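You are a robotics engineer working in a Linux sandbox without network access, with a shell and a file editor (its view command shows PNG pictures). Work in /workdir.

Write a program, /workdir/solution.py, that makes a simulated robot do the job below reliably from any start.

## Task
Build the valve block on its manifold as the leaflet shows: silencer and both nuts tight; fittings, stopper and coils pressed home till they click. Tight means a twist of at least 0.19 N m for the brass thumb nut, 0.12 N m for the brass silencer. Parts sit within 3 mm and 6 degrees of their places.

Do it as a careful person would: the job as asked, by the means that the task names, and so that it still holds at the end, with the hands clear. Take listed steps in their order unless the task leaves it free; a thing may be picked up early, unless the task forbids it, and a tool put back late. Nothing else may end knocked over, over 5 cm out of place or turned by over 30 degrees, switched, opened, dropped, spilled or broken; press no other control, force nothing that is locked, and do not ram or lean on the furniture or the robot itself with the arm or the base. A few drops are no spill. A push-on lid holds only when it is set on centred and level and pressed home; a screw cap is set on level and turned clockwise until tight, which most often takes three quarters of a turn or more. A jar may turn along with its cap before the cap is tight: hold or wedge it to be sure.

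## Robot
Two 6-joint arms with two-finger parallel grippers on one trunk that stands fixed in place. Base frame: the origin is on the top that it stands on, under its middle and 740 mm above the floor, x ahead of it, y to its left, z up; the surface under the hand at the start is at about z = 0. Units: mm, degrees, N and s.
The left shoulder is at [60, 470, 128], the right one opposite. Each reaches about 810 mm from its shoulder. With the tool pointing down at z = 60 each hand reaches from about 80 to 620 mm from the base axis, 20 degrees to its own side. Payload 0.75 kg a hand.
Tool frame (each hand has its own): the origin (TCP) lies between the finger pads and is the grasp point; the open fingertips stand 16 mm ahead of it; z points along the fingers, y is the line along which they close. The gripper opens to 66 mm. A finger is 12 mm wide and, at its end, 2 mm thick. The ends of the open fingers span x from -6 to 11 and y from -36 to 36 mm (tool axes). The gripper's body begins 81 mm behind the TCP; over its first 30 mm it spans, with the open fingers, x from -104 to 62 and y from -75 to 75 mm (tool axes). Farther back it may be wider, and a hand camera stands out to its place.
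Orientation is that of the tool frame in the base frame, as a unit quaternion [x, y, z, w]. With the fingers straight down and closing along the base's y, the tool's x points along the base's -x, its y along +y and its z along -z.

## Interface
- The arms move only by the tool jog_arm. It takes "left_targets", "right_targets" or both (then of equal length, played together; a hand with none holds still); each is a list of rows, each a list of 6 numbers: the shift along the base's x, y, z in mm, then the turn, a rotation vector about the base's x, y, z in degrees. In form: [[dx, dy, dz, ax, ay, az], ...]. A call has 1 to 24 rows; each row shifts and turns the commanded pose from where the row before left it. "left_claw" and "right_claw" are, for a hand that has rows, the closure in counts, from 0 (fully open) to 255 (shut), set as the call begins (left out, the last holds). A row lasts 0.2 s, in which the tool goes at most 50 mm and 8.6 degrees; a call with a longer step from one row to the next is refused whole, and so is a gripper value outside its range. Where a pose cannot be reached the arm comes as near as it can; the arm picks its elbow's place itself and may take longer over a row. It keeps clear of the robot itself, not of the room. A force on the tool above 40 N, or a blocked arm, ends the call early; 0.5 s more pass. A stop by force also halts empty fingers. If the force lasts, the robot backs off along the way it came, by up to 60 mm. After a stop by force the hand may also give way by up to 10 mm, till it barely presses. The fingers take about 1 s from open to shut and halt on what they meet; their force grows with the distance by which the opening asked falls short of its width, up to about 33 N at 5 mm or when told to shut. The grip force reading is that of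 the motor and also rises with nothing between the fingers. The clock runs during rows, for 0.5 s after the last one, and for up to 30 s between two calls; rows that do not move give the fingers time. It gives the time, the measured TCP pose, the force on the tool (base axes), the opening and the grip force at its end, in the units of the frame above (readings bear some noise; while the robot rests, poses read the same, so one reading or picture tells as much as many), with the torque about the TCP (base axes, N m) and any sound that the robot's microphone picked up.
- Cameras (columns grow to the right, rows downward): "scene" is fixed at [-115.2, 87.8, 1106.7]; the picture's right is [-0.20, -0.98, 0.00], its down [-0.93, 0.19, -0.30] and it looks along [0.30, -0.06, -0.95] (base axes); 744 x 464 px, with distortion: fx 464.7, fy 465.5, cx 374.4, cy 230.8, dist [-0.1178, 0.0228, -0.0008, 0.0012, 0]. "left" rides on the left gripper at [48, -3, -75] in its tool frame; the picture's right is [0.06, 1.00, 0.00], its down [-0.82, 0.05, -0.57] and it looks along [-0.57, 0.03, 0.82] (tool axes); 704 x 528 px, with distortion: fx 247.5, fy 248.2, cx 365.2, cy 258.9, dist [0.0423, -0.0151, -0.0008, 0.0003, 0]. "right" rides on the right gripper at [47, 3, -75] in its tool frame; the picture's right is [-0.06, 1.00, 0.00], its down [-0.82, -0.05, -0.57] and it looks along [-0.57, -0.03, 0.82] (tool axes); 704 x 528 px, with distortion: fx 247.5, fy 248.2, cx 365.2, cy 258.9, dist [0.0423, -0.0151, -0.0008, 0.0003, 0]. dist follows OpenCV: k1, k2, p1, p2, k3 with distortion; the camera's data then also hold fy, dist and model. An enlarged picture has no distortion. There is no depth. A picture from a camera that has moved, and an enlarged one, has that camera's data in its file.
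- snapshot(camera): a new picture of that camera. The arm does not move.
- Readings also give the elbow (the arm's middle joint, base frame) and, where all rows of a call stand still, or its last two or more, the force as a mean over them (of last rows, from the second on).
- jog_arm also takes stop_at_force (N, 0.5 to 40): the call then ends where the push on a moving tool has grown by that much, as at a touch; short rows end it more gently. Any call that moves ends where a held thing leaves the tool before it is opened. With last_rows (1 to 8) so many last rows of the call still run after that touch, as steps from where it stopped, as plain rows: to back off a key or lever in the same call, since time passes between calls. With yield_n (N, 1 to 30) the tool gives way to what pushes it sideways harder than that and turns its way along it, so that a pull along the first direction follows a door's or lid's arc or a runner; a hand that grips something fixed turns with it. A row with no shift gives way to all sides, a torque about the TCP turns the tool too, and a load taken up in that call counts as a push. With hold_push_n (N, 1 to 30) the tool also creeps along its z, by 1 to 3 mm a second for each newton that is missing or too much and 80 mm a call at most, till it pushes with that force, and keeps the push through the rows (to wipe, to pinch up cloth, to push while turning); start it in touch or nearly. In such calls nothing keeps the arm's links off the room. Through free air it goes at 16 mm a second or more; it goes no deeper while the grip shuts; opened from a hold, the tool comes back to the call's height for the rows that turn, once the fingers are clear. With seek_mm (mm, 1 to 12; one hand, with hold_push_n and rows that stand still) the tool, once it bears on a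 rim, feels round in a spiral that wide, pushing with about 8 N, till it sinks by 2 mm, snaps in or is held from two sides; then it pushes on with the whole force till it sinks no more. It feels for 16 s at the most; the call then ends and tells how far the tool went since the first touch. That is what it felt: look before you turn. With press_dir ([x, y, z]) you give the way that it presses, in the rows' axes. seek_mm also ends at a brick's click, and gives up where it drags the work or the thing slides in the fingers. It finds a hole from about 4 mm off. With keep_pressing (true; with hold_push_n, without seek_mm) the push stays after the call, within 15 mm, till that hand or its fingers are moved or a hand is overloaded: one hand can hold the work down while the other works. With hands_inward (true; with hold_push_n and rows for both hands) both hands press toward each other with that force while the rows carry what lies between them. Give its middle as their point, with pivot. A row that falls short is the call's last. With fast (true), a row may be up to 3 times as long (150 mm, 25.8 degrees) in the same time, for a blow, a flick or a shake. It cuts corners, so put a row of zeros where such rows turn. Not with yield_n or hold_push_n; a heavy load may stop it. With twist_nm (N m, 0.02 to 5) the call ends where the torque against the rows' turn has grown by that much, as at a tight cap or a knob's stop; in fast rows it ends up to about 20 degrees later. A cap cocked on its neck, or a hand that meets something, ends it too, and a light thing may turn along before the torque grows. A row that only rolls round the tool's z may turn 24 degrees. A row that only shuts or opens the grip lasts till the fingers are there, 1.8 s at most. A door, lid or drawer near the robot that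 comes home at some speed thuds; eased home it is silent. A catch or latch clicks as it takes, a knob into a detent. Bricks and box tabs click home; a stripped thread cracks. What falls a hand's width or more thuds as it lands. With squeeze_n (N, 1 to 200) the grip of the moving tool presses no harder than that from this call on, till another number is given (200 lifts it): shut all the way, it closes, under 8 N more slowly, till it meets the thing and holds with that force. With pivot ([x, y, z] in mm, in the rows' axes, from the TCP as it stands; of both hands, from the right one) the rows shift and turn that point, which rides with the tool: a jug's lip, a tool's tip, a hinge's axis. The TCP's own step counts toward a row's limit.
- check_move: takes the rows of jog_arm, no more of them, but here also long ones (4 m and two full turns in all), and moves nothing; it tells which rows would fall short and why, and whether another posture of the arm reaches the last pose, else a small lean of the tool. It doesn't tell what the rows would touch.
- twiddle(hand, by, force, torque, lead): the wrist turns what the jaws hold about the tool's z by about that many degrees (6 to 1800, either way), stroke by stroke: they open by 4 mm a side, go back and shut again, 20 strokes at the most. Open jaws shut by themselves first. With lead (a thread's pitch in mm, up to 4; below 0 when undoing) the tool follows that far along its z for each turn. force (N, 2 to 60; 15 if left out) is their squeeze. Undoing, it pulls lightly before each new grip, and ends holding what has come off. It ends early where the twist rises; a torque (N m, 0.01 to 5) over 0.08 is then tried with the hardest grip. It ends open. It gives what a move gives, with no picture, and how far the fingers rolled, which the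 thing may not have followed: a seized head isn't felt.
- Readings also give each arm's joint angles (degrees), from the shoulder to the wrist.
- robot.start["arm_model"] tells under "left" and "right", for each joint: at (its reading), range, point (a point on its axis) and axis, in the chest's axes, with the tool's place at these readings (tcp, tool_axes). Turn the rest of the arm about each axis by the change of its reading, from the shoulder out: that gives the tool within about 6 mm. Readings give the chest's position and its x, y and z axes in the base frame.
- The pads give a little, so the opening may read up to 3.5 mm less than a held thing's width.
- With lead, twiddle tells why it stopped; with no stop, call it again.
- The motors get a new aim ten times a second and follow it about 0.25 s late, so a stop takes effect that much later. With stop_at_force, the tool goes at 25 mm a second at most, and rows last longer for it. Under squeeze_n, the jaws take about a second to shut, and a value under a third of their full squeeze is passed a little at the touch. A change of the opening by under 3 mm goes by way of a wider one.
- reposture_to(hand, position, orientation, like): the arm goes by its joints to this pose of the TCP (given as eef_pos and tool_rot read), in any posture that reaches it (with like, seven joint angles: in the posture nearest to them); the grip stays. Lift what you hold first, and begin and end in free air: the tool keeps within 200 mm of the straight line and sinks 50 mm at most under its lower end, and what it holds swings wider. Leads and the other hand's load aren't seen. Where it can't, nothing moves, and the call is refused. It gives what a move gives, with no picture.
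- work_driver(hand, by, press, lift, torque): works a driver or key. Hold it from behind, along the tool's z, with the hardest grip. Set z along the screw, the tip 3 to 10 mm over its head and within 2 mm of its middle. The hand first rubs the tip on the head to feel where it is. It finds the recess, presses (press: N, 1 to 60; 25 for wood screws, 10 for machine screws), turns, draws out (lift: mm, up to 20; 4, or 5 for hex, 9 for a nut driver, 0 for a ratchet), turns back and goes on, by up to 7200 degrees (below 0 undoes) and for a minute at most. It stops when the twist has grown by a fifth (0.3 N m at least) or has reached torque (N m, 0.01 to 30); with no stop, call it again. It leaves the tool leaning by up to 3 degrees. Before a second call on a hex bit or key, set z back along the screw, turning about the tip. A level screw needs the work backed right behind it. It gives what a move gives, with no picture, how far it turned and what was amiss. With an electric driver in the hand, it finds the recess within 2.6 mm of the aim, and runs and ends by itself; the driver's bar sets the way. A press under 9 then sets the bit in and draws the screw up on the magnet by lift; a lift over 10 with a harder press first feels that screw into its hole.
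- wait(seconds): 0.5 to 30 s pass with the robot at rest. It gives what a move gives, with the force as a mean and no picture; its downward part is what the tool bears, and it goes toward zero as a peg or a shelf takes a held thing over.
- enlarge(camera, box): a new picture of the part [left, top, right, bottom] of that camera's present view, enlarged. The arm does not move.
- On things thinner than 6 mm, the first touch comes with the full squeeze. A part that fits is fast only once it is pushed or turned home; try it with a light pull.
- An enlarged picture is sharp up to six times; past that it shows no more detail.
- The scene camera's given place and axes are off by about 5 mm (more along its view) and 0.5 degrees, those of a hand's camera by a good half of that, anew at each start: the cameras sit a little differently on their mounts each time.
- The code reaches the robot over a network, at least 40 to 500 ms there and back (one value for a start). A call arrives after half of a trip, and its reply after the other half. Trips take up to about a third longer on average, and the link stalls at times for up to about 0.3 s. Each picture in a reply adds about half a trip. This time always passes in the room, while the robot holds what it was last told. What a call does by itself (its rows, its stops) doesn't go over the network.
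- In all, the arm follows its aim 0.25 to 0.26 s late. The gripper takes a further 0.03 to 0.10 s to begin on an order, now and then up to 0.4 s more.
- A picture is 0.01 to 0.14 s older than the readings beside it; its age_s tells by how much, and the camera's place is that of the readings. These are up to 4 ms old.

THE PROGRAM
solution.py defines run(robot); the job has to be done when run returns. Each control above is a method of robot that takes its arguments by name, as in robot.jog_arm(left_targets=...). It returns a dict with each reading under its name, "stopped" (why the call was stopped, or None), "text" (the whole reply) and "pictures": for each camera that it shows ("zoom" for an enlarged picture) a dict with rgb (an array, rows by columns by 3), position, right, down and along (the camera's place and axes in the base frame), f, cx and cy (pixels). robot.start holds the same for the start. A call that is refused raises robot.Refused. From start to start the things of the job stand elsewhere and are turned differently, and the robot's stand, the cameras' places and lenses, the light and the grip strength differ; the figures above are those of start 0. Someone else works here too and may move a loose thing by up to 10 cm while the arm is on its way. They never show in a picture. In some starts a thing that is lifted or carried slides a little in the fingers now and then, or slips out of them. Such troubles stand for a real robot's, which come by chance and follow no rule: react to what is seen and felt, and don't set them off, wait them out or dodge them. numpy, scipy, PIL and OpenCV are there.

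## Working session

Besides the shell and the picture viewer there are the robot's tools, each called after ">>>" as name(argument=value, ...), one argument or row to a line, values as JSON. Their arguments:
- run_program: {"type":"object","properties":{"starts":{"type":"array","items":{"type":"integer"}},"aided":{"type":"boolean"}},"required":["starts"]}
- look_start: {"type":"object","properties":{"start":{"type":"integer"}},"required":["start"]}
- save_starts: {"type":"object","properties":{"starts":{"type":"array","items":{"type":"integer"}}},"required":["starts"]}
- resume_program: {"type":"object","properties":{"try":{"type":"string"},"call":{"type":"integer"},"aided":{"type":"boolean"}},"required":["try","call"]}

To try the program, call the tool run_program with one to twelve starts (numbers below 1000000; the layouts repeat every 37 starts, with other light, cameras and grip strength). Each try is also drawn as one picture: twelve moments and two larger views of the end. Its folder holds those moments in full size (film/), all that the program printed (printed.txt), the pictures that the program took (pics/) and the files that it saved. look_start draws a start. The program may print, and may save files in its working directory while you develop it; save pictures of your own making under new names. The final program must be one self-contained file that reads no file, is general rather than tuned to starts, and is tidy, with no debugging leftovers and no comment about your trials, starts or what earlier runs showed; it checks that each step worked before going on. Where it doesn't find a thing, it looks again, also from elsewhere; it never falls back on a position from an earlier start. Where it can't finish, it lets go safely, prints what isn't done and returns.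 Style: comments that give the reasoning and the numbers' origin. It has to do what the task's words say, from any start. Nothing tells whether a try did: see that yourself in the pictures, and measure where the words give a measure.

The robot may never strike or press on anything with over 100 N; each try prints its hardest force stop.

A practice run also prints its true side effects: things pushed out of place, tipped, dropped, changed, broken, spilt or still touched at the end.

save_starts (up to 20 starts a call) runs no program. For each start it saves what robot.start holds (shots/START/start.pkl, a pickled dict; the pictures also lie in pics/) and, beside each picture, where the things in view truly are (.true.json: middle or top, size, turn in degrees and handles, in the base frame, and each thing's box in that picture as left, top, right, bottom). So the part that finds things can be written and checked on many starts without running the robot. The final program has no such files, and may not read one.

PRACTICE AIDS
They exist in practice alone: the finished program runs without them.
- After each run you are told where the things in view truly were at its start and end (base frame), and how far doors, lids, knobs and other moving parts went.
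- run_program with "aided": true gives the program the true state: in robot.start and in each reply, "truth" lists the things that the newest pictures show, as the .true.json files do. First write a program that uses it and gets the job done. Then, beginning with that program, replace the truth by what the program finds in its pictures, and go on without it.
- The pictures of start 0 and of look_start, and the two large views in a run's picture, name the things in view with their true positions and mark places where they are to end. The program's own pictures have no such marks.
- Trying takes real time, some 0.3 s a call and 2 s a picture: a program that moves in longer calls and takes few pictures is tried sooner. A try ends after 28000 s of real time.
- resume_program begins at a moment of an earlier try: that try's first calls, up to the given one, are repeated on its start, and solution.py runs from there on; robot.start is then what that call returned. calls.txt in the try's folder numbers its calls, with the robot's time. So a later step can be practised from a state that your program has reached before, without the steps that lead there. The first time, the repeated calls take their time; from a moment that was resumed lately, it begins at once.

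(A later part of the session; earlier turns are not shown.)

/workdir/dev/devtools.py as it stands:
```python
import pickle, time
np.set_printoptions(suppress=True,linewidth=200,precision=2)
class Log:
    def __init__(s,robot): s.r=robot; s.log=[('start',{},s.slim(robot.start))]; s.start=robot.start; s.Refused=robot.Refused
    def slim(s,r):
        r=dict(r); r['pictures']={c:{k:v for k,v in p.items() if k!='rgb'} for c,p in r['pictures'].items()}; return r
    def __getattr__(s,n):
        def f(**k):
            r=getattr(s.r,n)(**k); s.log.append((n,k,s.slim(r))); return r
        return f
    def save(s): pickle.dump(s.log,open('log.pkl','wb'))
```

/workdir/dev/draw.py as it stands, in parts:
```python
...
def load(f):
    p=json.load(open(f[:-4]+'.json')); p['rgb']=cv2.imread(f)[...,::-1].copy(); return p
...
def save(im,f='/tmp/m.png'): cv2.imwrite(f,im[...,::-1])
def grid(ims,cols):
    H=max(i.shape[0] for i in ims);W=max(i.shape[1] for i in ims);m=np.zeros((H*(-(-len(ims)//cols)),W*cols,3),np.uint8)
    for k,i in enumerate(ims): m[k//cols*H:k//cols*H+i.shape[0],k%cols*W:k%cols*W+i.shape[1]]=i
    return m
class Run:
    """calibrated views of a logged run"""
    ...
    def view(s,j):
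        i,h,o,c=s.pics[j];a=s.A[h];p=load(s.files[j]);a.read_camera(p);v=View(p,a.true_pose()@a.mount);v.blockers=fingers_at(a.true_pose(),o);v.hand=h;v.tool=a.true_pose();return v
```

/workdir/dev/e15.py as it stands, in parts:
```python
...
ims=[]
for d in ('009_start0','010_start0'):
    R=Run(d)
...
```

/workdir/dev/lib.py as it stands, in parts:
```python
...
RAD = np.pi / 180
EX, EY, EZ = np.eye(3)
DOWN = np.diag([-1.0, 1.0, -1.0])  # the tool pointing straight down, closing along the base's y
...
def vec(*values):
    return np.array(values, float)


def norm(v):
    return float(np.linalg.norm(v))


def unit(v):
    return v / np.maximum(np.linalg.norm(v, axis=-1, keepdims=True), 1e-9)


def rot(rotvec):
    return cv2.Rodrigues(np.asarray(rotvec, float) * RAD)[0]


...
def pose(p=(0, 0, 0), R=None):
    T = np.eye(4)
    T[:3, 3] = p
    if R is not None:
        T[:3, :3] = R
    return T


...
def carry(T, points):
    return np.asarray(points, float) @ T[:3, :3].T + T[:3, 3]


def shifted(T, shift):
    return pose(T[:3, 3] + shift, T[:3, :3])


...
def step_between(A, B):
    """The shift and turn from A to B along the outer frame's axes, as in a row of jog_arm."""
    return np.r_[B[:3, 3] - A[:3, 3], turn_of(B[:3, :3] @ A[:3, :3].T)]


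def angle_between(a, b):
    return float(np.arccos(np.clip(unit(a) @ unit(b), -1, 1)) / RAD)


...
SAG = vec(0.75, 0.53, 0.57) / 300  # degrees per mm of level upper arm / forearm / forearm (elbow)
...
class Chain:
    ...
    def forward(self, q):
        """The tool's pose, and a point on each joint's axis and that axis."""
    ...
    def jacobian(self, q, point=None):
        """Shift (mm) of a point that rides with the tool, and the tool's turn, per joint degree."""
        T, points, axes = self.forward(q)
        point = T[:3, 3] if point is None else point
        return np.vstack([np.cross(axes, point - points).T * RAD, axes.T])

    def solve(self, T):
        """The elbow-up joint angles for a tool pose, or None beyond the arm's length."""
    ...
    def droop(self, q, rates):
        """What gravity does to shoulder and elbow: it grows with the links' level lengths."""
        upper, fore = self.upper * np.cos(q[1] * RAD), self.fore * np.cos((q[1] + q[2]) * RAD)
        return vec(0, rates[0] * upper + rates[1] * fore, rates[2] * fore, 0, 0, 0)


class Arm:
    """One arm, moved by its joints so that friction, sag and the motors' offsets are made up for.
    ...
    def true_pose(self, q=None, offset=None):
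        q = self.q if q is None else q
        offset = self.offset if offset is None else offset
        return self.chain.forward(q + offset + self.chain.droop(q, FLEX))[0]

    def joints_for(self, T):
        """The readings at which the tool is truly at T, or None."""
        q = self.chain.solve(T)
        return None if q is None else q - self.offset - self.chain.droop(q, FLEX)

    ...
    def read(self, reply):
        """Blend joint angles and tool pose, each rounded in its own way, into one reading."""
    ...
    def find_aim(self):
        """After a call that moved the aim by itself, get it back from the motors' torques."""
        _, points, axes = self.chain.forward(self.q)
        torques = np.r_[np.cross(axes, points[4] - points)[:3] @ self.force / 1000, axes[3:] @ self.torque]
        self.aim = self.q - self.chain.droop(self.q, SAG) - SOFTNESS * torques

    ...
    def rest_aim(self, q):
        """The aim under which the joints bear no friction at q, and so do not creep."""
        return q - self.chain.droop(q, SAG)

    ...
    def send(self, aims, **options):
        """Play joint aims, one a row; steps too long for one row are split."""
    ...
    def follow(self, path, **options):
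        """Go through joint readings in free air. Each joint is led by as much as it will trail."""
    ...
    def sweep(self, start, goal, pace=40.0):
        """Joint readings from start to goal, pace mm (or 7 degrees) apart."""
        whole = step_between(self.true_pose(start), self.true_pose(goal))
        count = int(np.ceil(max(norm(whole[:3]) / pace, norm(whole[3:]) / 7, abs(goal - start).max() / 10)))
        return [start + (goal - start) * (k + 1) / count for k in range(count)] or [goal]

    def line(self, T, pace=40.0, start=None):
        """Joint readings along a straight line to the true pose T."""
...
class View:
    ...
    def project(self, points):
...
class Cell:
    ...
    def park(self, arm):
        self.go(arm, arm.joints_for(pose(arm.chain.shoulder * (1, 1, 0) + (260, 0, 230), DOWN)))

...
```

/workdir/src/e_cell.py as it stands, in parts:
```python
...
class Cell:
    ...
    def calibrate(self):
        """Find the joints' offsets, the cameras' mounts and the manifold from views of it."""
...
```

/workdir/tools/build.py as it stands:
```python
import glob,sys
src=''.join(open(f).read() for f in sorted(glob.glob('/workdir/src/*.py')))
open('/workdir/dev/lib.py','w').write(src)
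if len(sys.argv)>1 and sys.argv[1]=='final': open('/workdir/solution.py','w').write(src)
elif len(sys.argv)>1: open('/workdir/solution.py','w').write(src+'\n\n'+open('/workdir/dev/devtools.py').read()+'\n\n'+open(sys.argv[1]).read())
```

View /tmp/m.png

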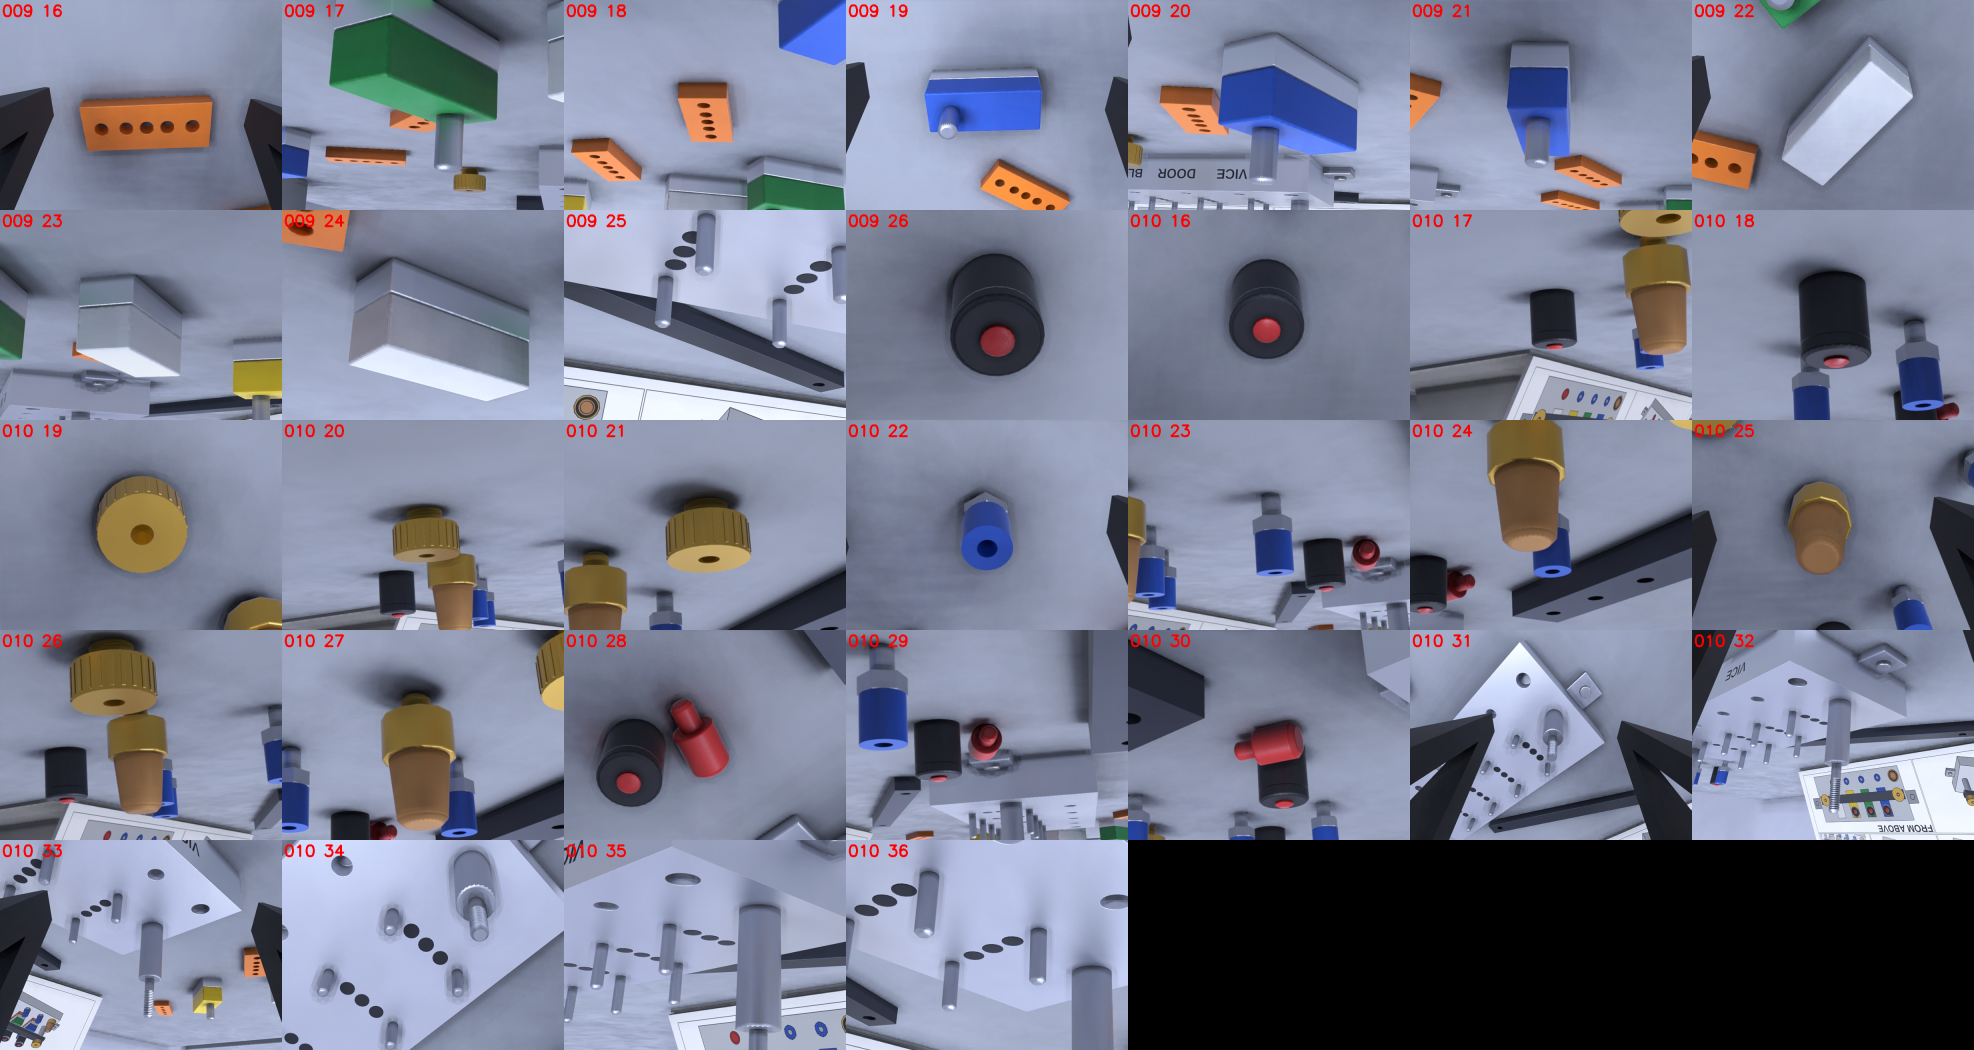

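```bash
cd /workdir/dev; cat > e16.py <<'E'
from draw import *
R9,R10=Run('009_start0'),Run('010_start0');M=R10.M
def prof(R,j,p,h=48,w=18,s=11,z0=0,u=None):
    v=R.view(j);p=np.array(p,float);d=unit((p-v.T[:3,3])*[1,1,0]);u=np.cross(d,EZ) if u is None else u
    a,z=np.meshgrid(np.arange(-w,w,1/s),np.arange(h,-4,-1/s));P=p*[1,1,0]+a[...,None]*u+(z+z0)[...,None]*EZ
    px=v.project(P).astype(np.float32);im=cv2.remap(v.rgb,px[...,0],px[...,1],cv2.INTER_CUBIC);im=(255*(im/255)**.7).astype(np.uint8)
    for k in range(0,h,2):
        y=int((h-k)*s);cv2.line(im,(0,y),(8 if k%10 else 25,y),(255,255,0));cv2.line(im,(w*s-3,y),(w*s+3,y),(255,255,0))
        if k%10==0: cv2.putText(im,str(k),(26,y+4),0,.5,(255,255,0))
    for k in range(-w+w%2,w,2): cv2.line(im,((w+k)*s,h*s+(10 if k%10==0 else 25)),((w+k)*s,h*s+44),(255,255,0))
    cv2.putText(im,'%d el%.0f'%(j,90-angle_between(v.T[:3,3]-p,EZ)),(5,15),0,.5,(255,0,0));return im
ims=[prof(R10,18,(477,-221,12)),prof(R10,20,(386,-319,9)),prof(R10,23,(363,-221,16)),prof(R10,26,(407,-263,20)),prof(R10,27,(407,-263,20)),
 prof(R9,20,(124-16*np.sin(111*RAD),231+16*np.cos(111*RAD),23)),prof(R10,32,carry(M,(-10,100,30)),h=72,s=7,z0=25),prof(R10,33,carry(M,(-10,100,30)),h=72,s=7,z0=25),prof(R10,35,carry(M,(-20,63,8)),h=24,s=14,w=12,z0=25),prof(R10,30,(346,-112,7),h=24,w=18)]
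save(grid(ims,5))
E
python3 e16.py
```

```text
(no output)
```

View /tmp/m.png

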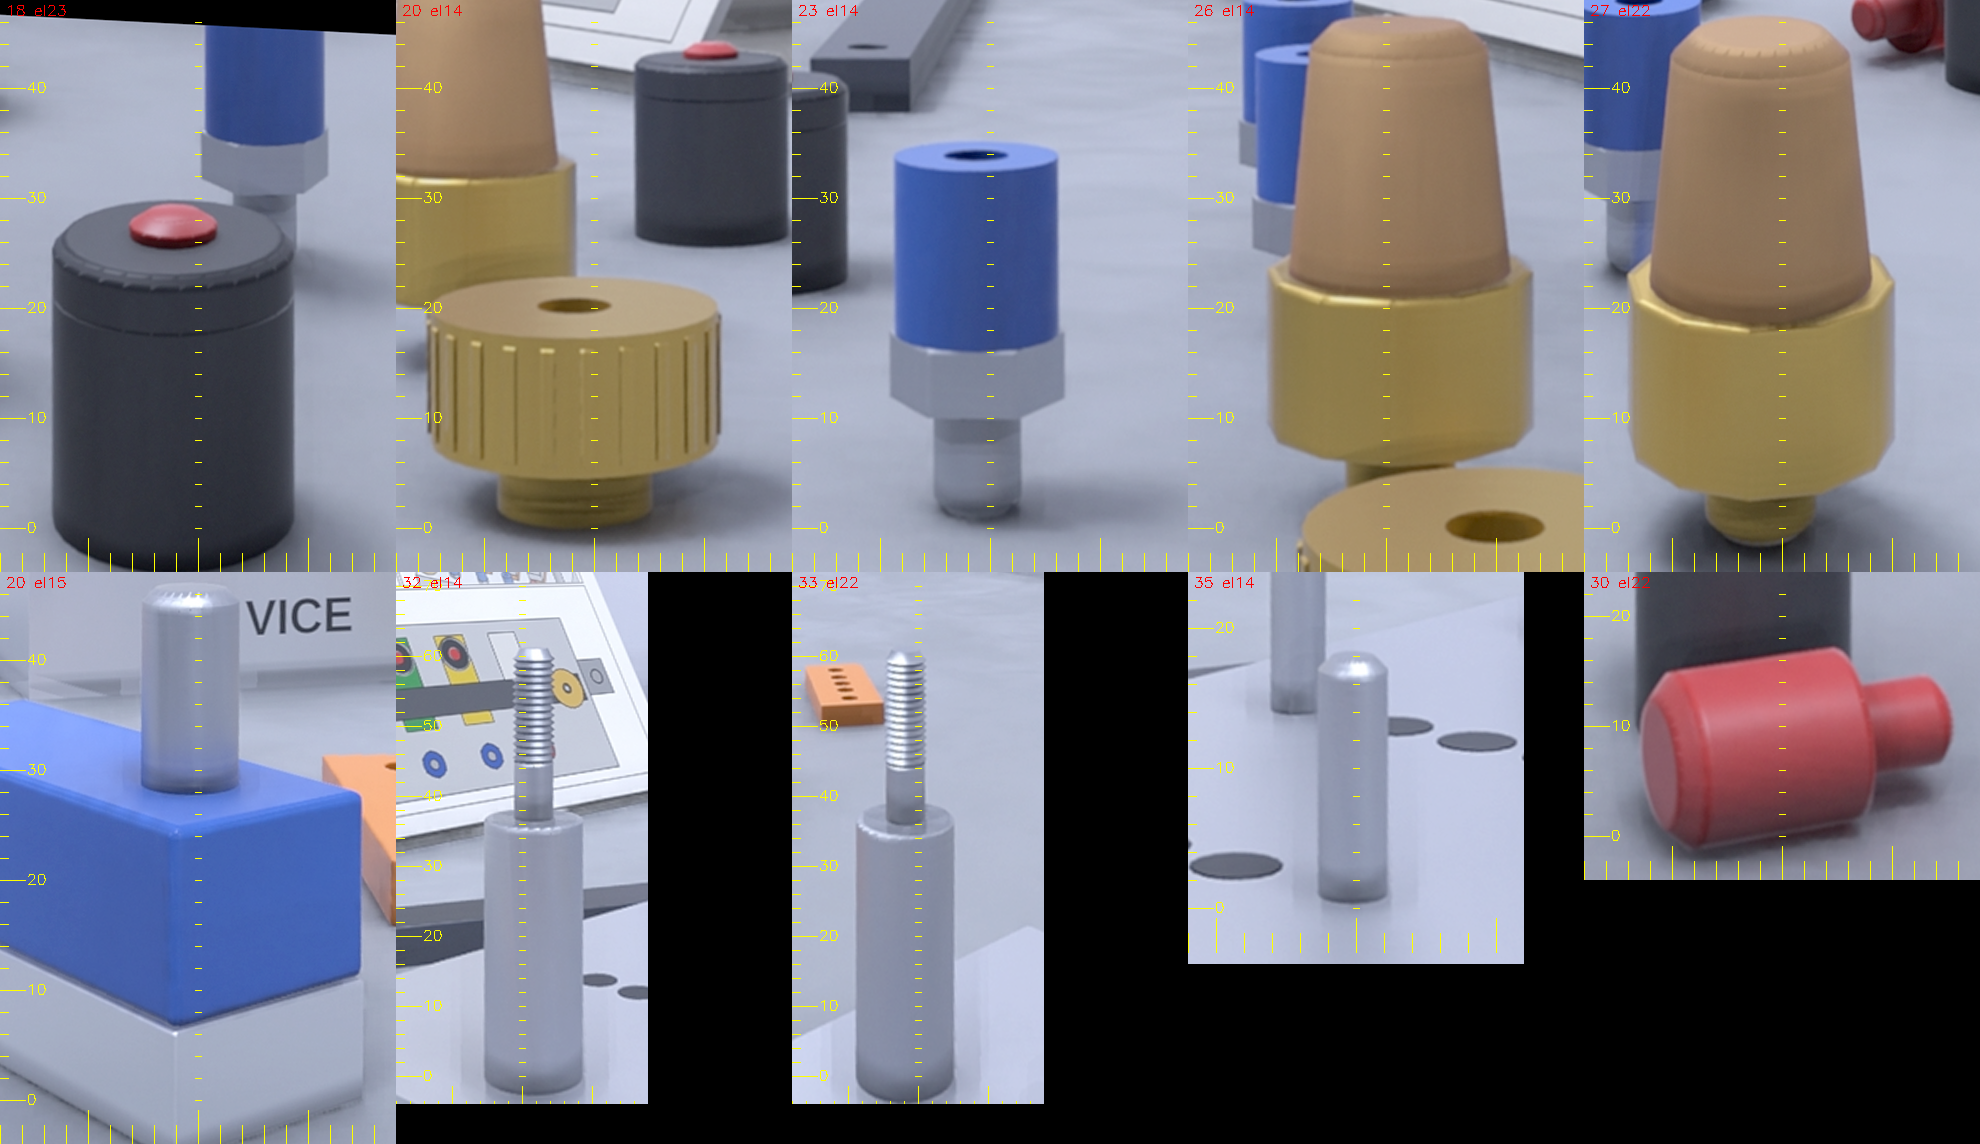

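```bash
cd /workdir
cat runs/007_start0/printed.txt | sed -n 6,24p | cut -c1-220; cd dev; python3 - <<'E'
from draw import *
log=pickle.load(open('/workdir/runs/007_start0/log.pkl','rb'))
class R: start=log[0][2]
a=Arm(R,'left');C=a.chain.forward(a.aim)[0];n=0
for nm,k,r in log[1:]:
    if nm!='jog_arm' or 'left_targets' not in k: continue
    aims=[]
    for row in k['left_targets']:
        C=pose(C[:3,3]+row[:3],rot(row[3:])@C[:3,:3]);aims.append(a.chain.solve(C))
    q0=a.q;a.read(r);n+=1
    if len(aims)==3 and n<45: print(n,'push',(aims[0]-q0)[3:],'moved',(a.q-q0)[3:],'final aim-q',(aims[-1]-a.q)[3:],'big',(a.q-q0)[:3])
E
```

```text
   trim [ 0.6  0.  -0.4] [ 0.6  0.  -0.4] [ 0.6  0.  -0.4] [ 0.6  0.  -0.5] drop [0.55 0.51 0.39] [-1.7  4.2 -1.2]
sweep [ 0.5  -1.67 -2.11] [-0.05  0.46 -0.17 -0.07 -0.19  0.11] line [-0.53  0.43 -0.28] [-0.    0.02  0.03 -0.05  0.15 -0.19]
   trim [-0.1 -0.1 -0.3] [-0.1 -0.1 -0.3] [-0.1  0.  -0.4] [-0.2  0.  -0.4] drop [ 0.33 -0.73 -0.57] [ 2.5 -4.5  1.5]
sweep [ 0.54 -0.03 -1.68] [ 0.06  0.14  0.13 -0.03 -0.27 -0.13] line [-0.24  1.44  0.53] [ 0.07 -0.17  0.14  0.07  0.16 -0.03]
   trim [ 0.3 -1.1  0.7] [-0.4  0.3  0.7] [ 0.3 -0.7  0.7] [-0.   0.2  1. ] drop [0.12 0.07 1.56] [-1.8  2.   1.2]
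sweep [ 0.1   1.53 -0.51] [ 0.1   0.07 -0.    0.11  0.29 -0.03] line [ 1.68 -0.79  0.74] [ 0.13  0.13 -0.34 -0.11 -0.03  0.11]
   trim [-0.5 -1.   0.9] [-0.5 -1.   0.9] [-0.5 -0.9  0.8] [-0.6 -0.8  0.8] drop [-0.69  0.58  2.11] [-3.3  4.1 -0.8]
sweep [-1.22  0.63  1.62] [-0.13 -0.18  0.01  0.16  0.32  0.25] line [-0.5   0.37 -0.2 ] [-0.   -0.18  0.35 -0.05 -0.2  -0.13]
   trim [ 0.9 -0.6 -0. ] [ 0.3  0.4 -0.1] [ 1.2 -1.1 -0.2] [ 0.7 -0.3 -1.4] drop [ 0.42 -0.34  0.29] [-5.2  5.7 -2. ]
sweep [-0.32 -2.14 -1.07] [-0.17  0.14  0.04 -0.14 -0.46 -0.4 ] line [1.7  0.75 0.5 ] [ 0.25 -0.04 -0.05  0.06 -0.06  0.47]
   trim [0.3 0.4 0.6] [0.2 0.1 0.6] [0.2 0.1 0.6] [0.2 0.1 0.6] drop [-0.57  0.4  -0.38] [-0.8  0.5  0.2]
sweep [0.65 0.94 0.52] [ 0.13 -0.08  0.01  0.03  0.09  0.07] line [0.23 0.43 1.19] [ 0.08 -0.17  0.03 -0.06  0.03  0.06]
   trim [ 0.1 -1.5  1. ] [ 0.6 -0.5  1.3] [-0.9  0.3  1.1] [ 0.7 -0.2  1.1] drop [-0.26  0.09  2.37] [-2.9  4.3  0.8]
sweep [-0.17 -0.04 -0.78] [ 0.07  0.22 -0.15 -0.18  0.24  0.39] line [0.11 0.09 0.48] [-0.02 -0.15  0.11  0.09 -0.16 -0.11]
   trim [0.1 0.1 0.5] [0.1 0.1 0.5] [0.1 0.1 0.5] [0.  0.1 0.5] drop [0.12 0.15 1.48] [-1.4  2.3 -0.3]
side [-60.08 -92.27 143.1  157.09  70.83 125.99] 17.939234925621292
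front [ -60.08  -92.27  143.1   157.09   70.83 -144.01] 17.939234925621292
side2 [-60.08 -92.27 143.1  157.09  70.83 -54.01] 17.939234925621292
3 push [-0.33  0.12  0.  ] moved [-0.   -0.02 -0.  ] final aim-q [-0.16 -0.01  0.  ] big [-0.    0.02 -0.03]
4 push [-0.32  0.17  0.  ] moved [0. 0. 0.] final aim-q [-0.15  0.03  0.  ] big [0. 0. 0.]
5 push [-0.32  0.17  0.  ] moved [0. 0. 0.] final aim-q [-0.15  0.03  0.  ] big [0. 0. 0.]
6 push [-0.32  0.17  0.  ] moved [-0. -0. -0.] final aim-q [-0.15  0.03  0.  ] big [0.   0.01 0.  ]
10 push [ 0.25 -0.37 -0.06] moved [ 0.02 -0.18 -0.  ] final aim-q [ 0.05 -0.05 -0.05] big [-0.  0.  0.]
11 push [ 0.23 -0.04 -0.06] moved [0. 0. 0.] final aim-q [ 0.06 -0.04 -0.06] big [0. 0. 0.]
12 push [ 0.23 -0.04 -0.06] moved [ 0. -0.  0.] final aim-q [ 0.06 -0.04 -0.06] big [0.01 0.   0.01]
13 push [ 0.02 -0.04 -0.06] moved [-0.  0. -0.] final aim-q [ 0.03 -0.05 -0.06] big [-0.01 -0.    0.01]
17 push [-0.46 -0.51  0.41] moved [-0.33 -0.65  0.19] final aim-q [ 0.04  0.28 -0.08] big [-0.02 -0.03  0.01]
18 push [ 0.26  0.4  -0.27] moved [ 0.11  0.4  -0.01] final aim-q [-0.02 -0.13  0.02] big [ 0.01 -0.02  0.02]
19 push [-0.06 -0.3   0.06] moved [-0.   -0.32 -0.01] final aim-q [-0.06  0.16  0.06] big [-0.02  0.02 -0.03]
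20 push [0.19 0.34 0.06] moved [ 0.09  0.3  -0.  ] final aim-q [-0.07 -0.1   0.06] big [ 0.02 -0.03 -0.02]
24 push [-0.56  0.67  0.5 ] moved [-0.46  0.43  0.59] final aim-q [ 0.07  0.09 -0.37] big [-0.01 -0.02 -0.01]
25 push [ 0.27  0.25 -0.2 ] moved [0. 0. 0.] final aim-q [0.1  0.11 0.1 ] big [0. 0. 0.]
26 push [ 0.27  0.25 -0.2 ] moved [0. 0. 0.] final aim-q [0.1  0.11 0.09] big [0.01 0.   0.01]
27 push [ 0.25  0.23 -0.19] moved [ 0.   -0.02  0.  ] final aim-q [0.08 0.11 0.1 ] big [ 0.   -0.03  0.05]
31 push [ 0.25 -0.58 -0.08] moved [ 0.2  -0.41 -0.01] final aim-q [-0.12 -0.03 -0.07] big [-0.01  0.   -0.04]
32 push [-0.25  0.15 -0.08] moved [0.01 0.3  0.04] final aim-q [-0.09 -0.29 -0.12] big [ 0.   -0.    0.02]
33 push [-0.27 -0.46 -0.08] moved [-0.01 -0.55 -0.04] final aim-q [-0.09  0.24 -0.04] big [-0.01 -0.01  0.04]
34 push [-0.24  0.34 -0.08] moved [0.01 0.07 0.04] final aim-q [-0.08  0.12 -0.12] big [0.   0.02 0.19]
38 push [-0.8   0.32  0.62] moved [-0.43  0.21  0.33] final aim-q [-0.2  -0.03  0.  ] big [ 0.01  0.01 -0.03]
39 push [-0.39  0.04  0.49] moved [-0.06 -0.06  0.11] final aim-q [-0.15  0.1   0.08] big [-0.   -0.01  0.02]
40 push [-0.32  0.04  0.15] moved [-0.02 -0.02  0.01] final aim-q [-0.13  0.07  0.15] big [ 0.01 -0.01  0.01]
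41 push [-0.32  0.04  0.15] moved [0. 0. 0.] final aim-q [-0.15  0.04  0.15] big [0. 0. 0.]
```

```bash
cd /workdir && cat > dev/x4.py <<'E'
def run(robot):
    robot=Log(robot)
    try: body(robot)
    finally: robot.save()
def body(robot):
    c=Cell(robot);L,R=c.arms;rng=np.random.default_rng(int(abs(robot.start['left_eef_pos'][0])*10));out=[]
    c.park(R)
    def dither(goal,mask,amps):
        s=np.where(goal>=L.q,1,-1)*mask*vec(.27,.54,.43,.25,.2,.3)
        L.send([L.rest_aim(goal)+s*a*(-1)**i for i,a in enumerate(amps)]+[L.rest_aim(goal)])
    def wrist_goal(p):
        here=L.true_pose()[:3,3];J=L.chain.jacobian(L.q);st=np.zeros(6);st[3:]=np.linalg.solve(np.vstack([J[:2,3:],J[5,3:]]),np.r_[(p-here)[:2],0]);return L.q+st
    for i in range(18):
        T=pose([rng.uniform(270,380),rng.uniform(40,200),160],rot([0,0,rng.uniform(-40,40)])@rot([rng.uniform(-15,0),0,0])@DOWN);g=L.joints_for(T)
        L.follow(L.sweep(L.q,g));T=shifted(T,[0,0,-25]);g=L.joints_for(T);L.follow(L.line(T,10));e=[step_between(T,L.true_pose())[:3]];dq=[L.q-g]
        mode=i%3;W=vec(0,0,0,1,1,1)
        if mode==0: dither(g,np.ones(6),np.linspace(1.8,.6,9));e.append(step_between(T,L.true_pose())[:3]);dq.append(L.q-g)
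        for k in range(3 if mode==0 else 4):
            w=wrist_goal(T[:3,3])
            if mode<2: dither(w,W,np.linspace(1.8,.5,8))
            else:
                st=w-L.q;st[abs(st)<.03]=0
                if k==0: lead=np.sign(st)*.12
                else: lead=np.where(np.sign(st)==np.sign(lead),lead+.8*st,np.sign(st)*.12)
                a0=L.aim;a1=L.rest_aim(w)+lead;L.send([a0+(a1-a0)*f for f in (.4,.7,.85,1,1)])
            e.append(step_between(T,L.true_pose())[:3]);dq.append(L.q-w)
        q=L.q+[0,.7,0,0,0,0];P=L.true_pose(q);L.follow([L.q+[0,.25,0,0,0,0],L.q+[0,.5,0,0,0,0],q]);e.append(step_between(P,L.true_pose())[:3]);dq.append(L.q-q)
        out.append((mode,e,dq))
    pickle.dump(out,open('out.pkl','wb'))
E
python3 tools/build.py dev/x4.py
```

```text
(no output)
```

>>> run_program(
  starts=[0,5],
  aided=true,
)

```text
start 0: the program ran to its end; ended at 248 s after 127 calls; force stops 0; side effects: none; picture: runs/011_start0/film.png
truly, at the start (base frame, mm): orange seal plate middle [342.0, 321.0, 4.0], turned -27.0 degrees; orange seal plate middle [527.0, 399.0, 4.0], turned -33.0 degrees; orange seal plate middle [172.0, 171.0, 4.0], turned 77.0 degrees; orange seal plate middle [246.0, 300.0, 4.0], turned -36.0 degrees; blue valve middle [124.0, 231.0, 23.0], turned 111.0 degrees; green valve middle [265.0, 405.0, 23.0], turned -155.0 degrees; yellow valve middle [424.0, 358.0, 23.0], turned 132.0 degrees; white blanking block middle [329.0, 397.0, 14.0], turned -141.0 degrees; clamping strap middle [466.0, 98.0, 5.0], turned 66.0 degrees; black coil middle [190.0, -341.0, 13.0], turned 45.0 degrees; black coil middle [477.0, -221.0, 13.0], turned -146.0 degrees; black coil middle [369.0, -125.0, 13.0], turned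 -56.0 degrees; brass thumb nut middle [386.0, -319.0, 9.0], turned -30.0 degrees; brass thumb nut middle [236.0, 92.0, 9.0], turned -50.0 degrees; blue air fitting middle [363.0, -221.0, 16.0], turned -173.0 degrees; blue air fitting middle [452.0, -160.0, 16.0], turned -175.0 degrees
truly, at the end (base frame, mm): orange seal plate middle [342.0, 321.0, 4.0], turned -27.0 degrees; orange seal plate middle [527.0, 399.0, 4.0], turned -33.0 degrees; orange seal plate middle [172.0, 171.0, 4.0], turned 77.0 degrees; orange seal plate middle [246.0, 300.0, 4.0], turned -36.0 degrees; blue valve middle [124.0, 231.0, 23.0], turned 111.0 degrees; green valve middle [265.0, 405.0, 23.0], turned -155.0 degrees; yellow valve middle [424.0, 358.0, 23.0], turned 132.0 degrees; white blanking block middle [329.0, 397.0, 14.0], turned -141.0 degrees; clamping strap middle [466.0, 98.0, 5.0], turned 66.0 degrees; black coil middle [190.0, -341.0, 13.0], turned 45.0 degrees; black coil middle [477.0, -221.0, 13.0], turned -146.0 degrees; black coil middle [369.0, -125.0, 13.0], turned -56.0 degrees; brass thumb nut middle [386.0, -319.0, 9.0], turned -30.0 degrees; brass thumb nut middle [236.0, 92.0, 9.0], turned -50.0 degrees; blue air fitting middle [363.0, -221.0, 16.0], turned -173.0 degrees; blue air fitting middle [452.0, -160.0, 16.0], turned -175.0 degrees

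start 5: the program ran to its end; ended at 295 s after 127 calls; force stops 0; side effects: none; picture: runs/011_start5/film.png
truly, at the start (base frame, mm): orange seal plate middle [371.0, 115.0, 4.0], turned 173.0 degrees; orange seal plate middle [218.0, -30.0, 4.0], turned -178.0 degrees; orange seal plate middle [368.0, 327.0, 4.0], turned 91.0 degrees; blue valve middle [291.0, 197.0, 23.0], turned 68.0 degrees; green valve middle [638.0, 156.0, 23.0], turned 55.0 degrees; yellow valve middle [175.0, 57.0, 23.0], turned -5.0 degrees; white blanking block middle [259.0, 279.0, 14.0], turned -144.0 degrees; clamping strap middle [490.0, 157.0, 5.0], turned 91.0 degrees; black coil middle [242.0, -226.0, 13.0], turned -50.0 degrees; black coil middle [396.0, -302.0, 13.0], turned -118.0 degrees; black coil middle [121.0, -246.0, 13.0], turned 16.0 degrees; brass thumb nut middle [477.0, -181.0, 9.0], turned 73.0 degrees; brass thumb nut middle [495.0, -284.0, 9.0], turned -118.0 degrees; blue air fitting middle [219.0, -160.0, 16.0], turned -129.0 degrees; blue air fitting middle [362.0, -406.0, 16.0], turned 61.0 degrees; blue air fitting middle [260.0, -152.0, 16.0], turned 1.0 degrees
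truly, at the end (base frame, mm): orange seal plate middle [371.0, 115.0, 4.0], turned 173.0 degrees; orange seal plate middle [218.0, -30.0, 4.0], turned -178.0 degrees; orange seal plate middle [368.0, 327.0, 4.0], turned 91.0 degrees; blue valve middle [291.0, 197.0, 23.0], turned 68.0 degrees; green valve middle [638.0, 156.0, 23.0], turned 55.0 degrees; yellow valve middle [175.0, 57.0, 23.0], turned -5.0 degrees; white blanking block middle [259.0, 279.0, 14.0], turned -144.0 degrees; clamping strap middle [490.0, 157.0, 5.0], turned 91.0 degrees; black coil middle [242.0, -226.0, 13.0], turned -50.0 degrees; black coil middle [396.0, -302.0, 13.0], turned -118.0 degrees; black coil middle [121.0, -246.0, 13.0], turned 16.0 degrees; brass thumb nut middle [477.0, -181.0, 9.0], turned 73.0 degrees; brass thumb nut middle [495.0, -284.0, 9.0], turned -118.0 degrees; blue air fitting middle [219.0, -160.0, 16.0], turned -129.0 degrees; blue air fitting middle [362.0, -406.0, 16.0], turned 61.0 degrees; blue air fitting middle [260.0, -152.0, 16.0], turned 1.0 degrees
```

```bash
cd /workdir/dev; python3 - <<'E'
from draw import *
out=sum([pickle.load(open(f,'rb')) for f in glob.glob('/workdir/runs/011*/out.pkl')],[])
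for m in range(3):
    E=np.array([o[1] for o in out if o[0]==m]);D=np.array([o[2] for o in out if o[0]==m]);r=np.linalg.norm(E[...,:2],axis=-1)
    print(m,'rms',np.sqrt((r**2).mean(0)),'max',r.max(0),'z',E[...,2].mean(0),E[...,2].std(0));print(np.c_[D.mean(0),D.std(0)])
E
```

```text
0 rms [1.08 0.97 0.55 0.51 0.54 0.77] max [1.72 2.32 1.01 1.13 0.88 1.39] z [ 0.84 -0.72 -0.57 -0.5  -0.43  0.4 ] [0.86 0.88 1.01 1.04 1.17 1.55]
[[-0.01  0.   -0.17  0.03  0.11 -0.01  0.08  0.14  0.19  0.09  0.18  0.14]
 [ 0.02  0.04  0.06  0.03  0.02  0.07  0.05  0.13  0.14  0.11  0.17  0.14]
 [ 0.01  0.   -0.02  0.02 -0.02 -0.02  0.02  0.02  0.03  0.08  0.13  0.12]
 [-0.01 -0.01 -0.    0.05  0.04  0.01  0.02  0.03  0.05  0.11  0.12  0.11]
 [ 0.01 -0.   -0.01  0.04 -0.01  0.04  0.01  0.02  0.04  0.12  0.07  0.13]
 [ 0.   -0.09  0.06  0.06  0.02  0.    0.02  0.21  0.07  0.09  0.16  0.07]]
1 rms [0.79 0.53 0.5  0.63 0.58 0.56] max [1.25 0.9  0.98 1.16 1.1  0.86] z [0.43 0.5  0.62 0.64 0.77 0.9 ] [0.7  0.69 0.72 0.74 0.83 1.22]
[[ 0.01 -0.1   0.07 -0.04 -0.1   0.04  0.09  0.13  0.17  0.11  0.12  0.2 ]
 [-0.01 -0.01 -0.    0.    0.01  0.01  0.01  0.02  0.02  0.11  0.13  0.12]
 [ 0.01 -0.02  0.    0.01  0.01  0.01  0.01  0.02  0.03  0.06  0.14  0.12]
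 [ 0.   -0.   -0.    0.08 -0.02  0.01  0.01  0.01  0.02  0.12  0.13  0.12]
 [-0.01 -0.01 -0.    0.02  0.02  0.01  0.02  0.02  0.03  0.1   0.14  0.12]
 [ 0.   -0.11  0.    0.01  0.07  0.    0.02  0.16  0.03  0.11  0.09  0.04]]
2 rms [1.   0.89 0.98 0.81 0.7  0.6 ] max [1.62 1.53 1.96 1.85 1.5  1.  ] z [0.69 0.81 0.93 0.95 1.06 0.67] [0.81 0.81 0.8  0.76 0.75 1.  ]
[[ 0.02 -0.11  0.02 -0.01  0.02  0.01  0.1   0.1   0.17  0.08  0.18  0.1 ]
 [-0.   -0.01  0.    0.01  0.02 -0.01  0.02  0.02  0.04  0.18  0.22  0.05]
 [ 0.    0.01 -0.02 -0.04  0.01  0.01  0.02  0.01  0.02  0.13  0.24  0.09]
 [ 0.    0.   -0.01  0.03  0.    0.    0.02  0.02  0.02  0.2   0.15  0.06]
 [-0.   -0.01 -0.01  0.    0.01  0.01  0.02  0.02  0.03  0.08  0.19  0.05]
 [ 0.   -0.09  0.   -0.02  0.04 -0.01  0.02  0.13  0.03  0.08  0.13  0.02]]
```

```bash
cd /workdir/dev; python3 - <<'E'
from draw import *
log=pickle.load(open('/workdir/runs/011_start0/log.pkl','rb'))
class R: start=log[0][2]
a=Arm(R,'left');C=a.chain.forward(a.aim)[0];n=0;X=[];Y=[]
for nm,k,r in log[1:]:
    if nm!='jog_arm' or 'left_targets' not in k: continue
    for row in k['left_targets']: C=pose(C[:3,3]+row[:3],rot(row[3:])@C[:3,:3])
    a.read(r);a.find_aim();aim=a.chain.solve(C);X.append(aim-a.q+a.chain.droop(a.q,SAG));Y.append(a.aim-a.q+a.chain.droop(a.q,SAG))
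    n+=1
    if 20<n<36: print(len(k['left_targets']),X[-1][3:],Y[-1][3:],a.q[3:])
X=np.array(X);Y=np.array(Y)
print(X.mean(0),X.std(0));print(Y.mean(0),Y.std(0));print((X-Y).std(0),[round(np.corrcoef(X[:,i],Y[:,i])[0,1],2) for i in range(6)])
E
```

```text
5 [-0.11 -0.12 -0.04] [ 0.01  0.23 -0.15] [ -3.74  58.39 -75.47]
8 [-0.25 -0.15  0.22] [ 0.16 -0.23  0.27] [-10.45  79.09 -32.13]
5 [-0.18 -0.16 -0.11] [-0.06 -0.07  0.01] [-10.77  74.65 -30.85]
10 [-0.29 -0.05 -0.21] [-0.09  0.14 -0.14] [-10.66  74.5  -30.85]
9 [-0.14 -0.03 -0.04] [-0.16  0.    0.06] [-11.02  74.48 -30.74]
9 [-0.2  -0.13  0.01] [-0.06 -0.04  0.18] [-10.95  74.6  -30.76]
9 [-0.2  -0.01 -0.16] [-0.04 -0.04  0.01] [-10.94  74.46 -30.57]
5 [-0.22  0.15 -0.  ] [-0.06 -0.22  0.02] [-10.92  74.23 -30.55]
4 [-0.2   0.08 -0.24] [-0.03  0.14 -0.34] [ -1.4   81.14 -45.27]
5 [ 0.02  0.28 -0.01] [ 0.12 -0.15  0.04] [ -1.66  76.57 -45.46]
9 [0.03 0.1  0.1 ] [ 0.09 -0.13  0.04] [ -1.77  76.38 -45.66]
9 [-0.11  0.02  0.06] [ 0.09  0.01 -0.06] [ -1.64  76.47 -45.84]
9 [0.01 0.26 0.04] [ 0.03 -0.05 -0.06] [ -1.76  76.28 -45.97]
9 [-0.07  0.05  0.1 ] [-0.04  0.19 -0.04] [ -1.71  76.48 -46.19]
5 [-0.03  0.08 -0.1 ] [ 0.08 -0.21  0.04] [ -1.86  76.48 -46.18]
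[ 0.11  0.1  -0.34 -0.15  0.08  0.1 ] [0.1  0.18 0.25 0.11 0.19 0.14]
[ 0.01 -0.08 -0.03 -0.01 -0.01  0.02] [0.17 0.24 0.22 0.11 0.17 0.13]
[0.19 0.21 0.32 0.15 0.28 0.15] [np.float64(0.09), np.float64(0.5), np.float64(0.08), np.float64(0.06), np.float64(-0.23), np.float64(0.41)]
```

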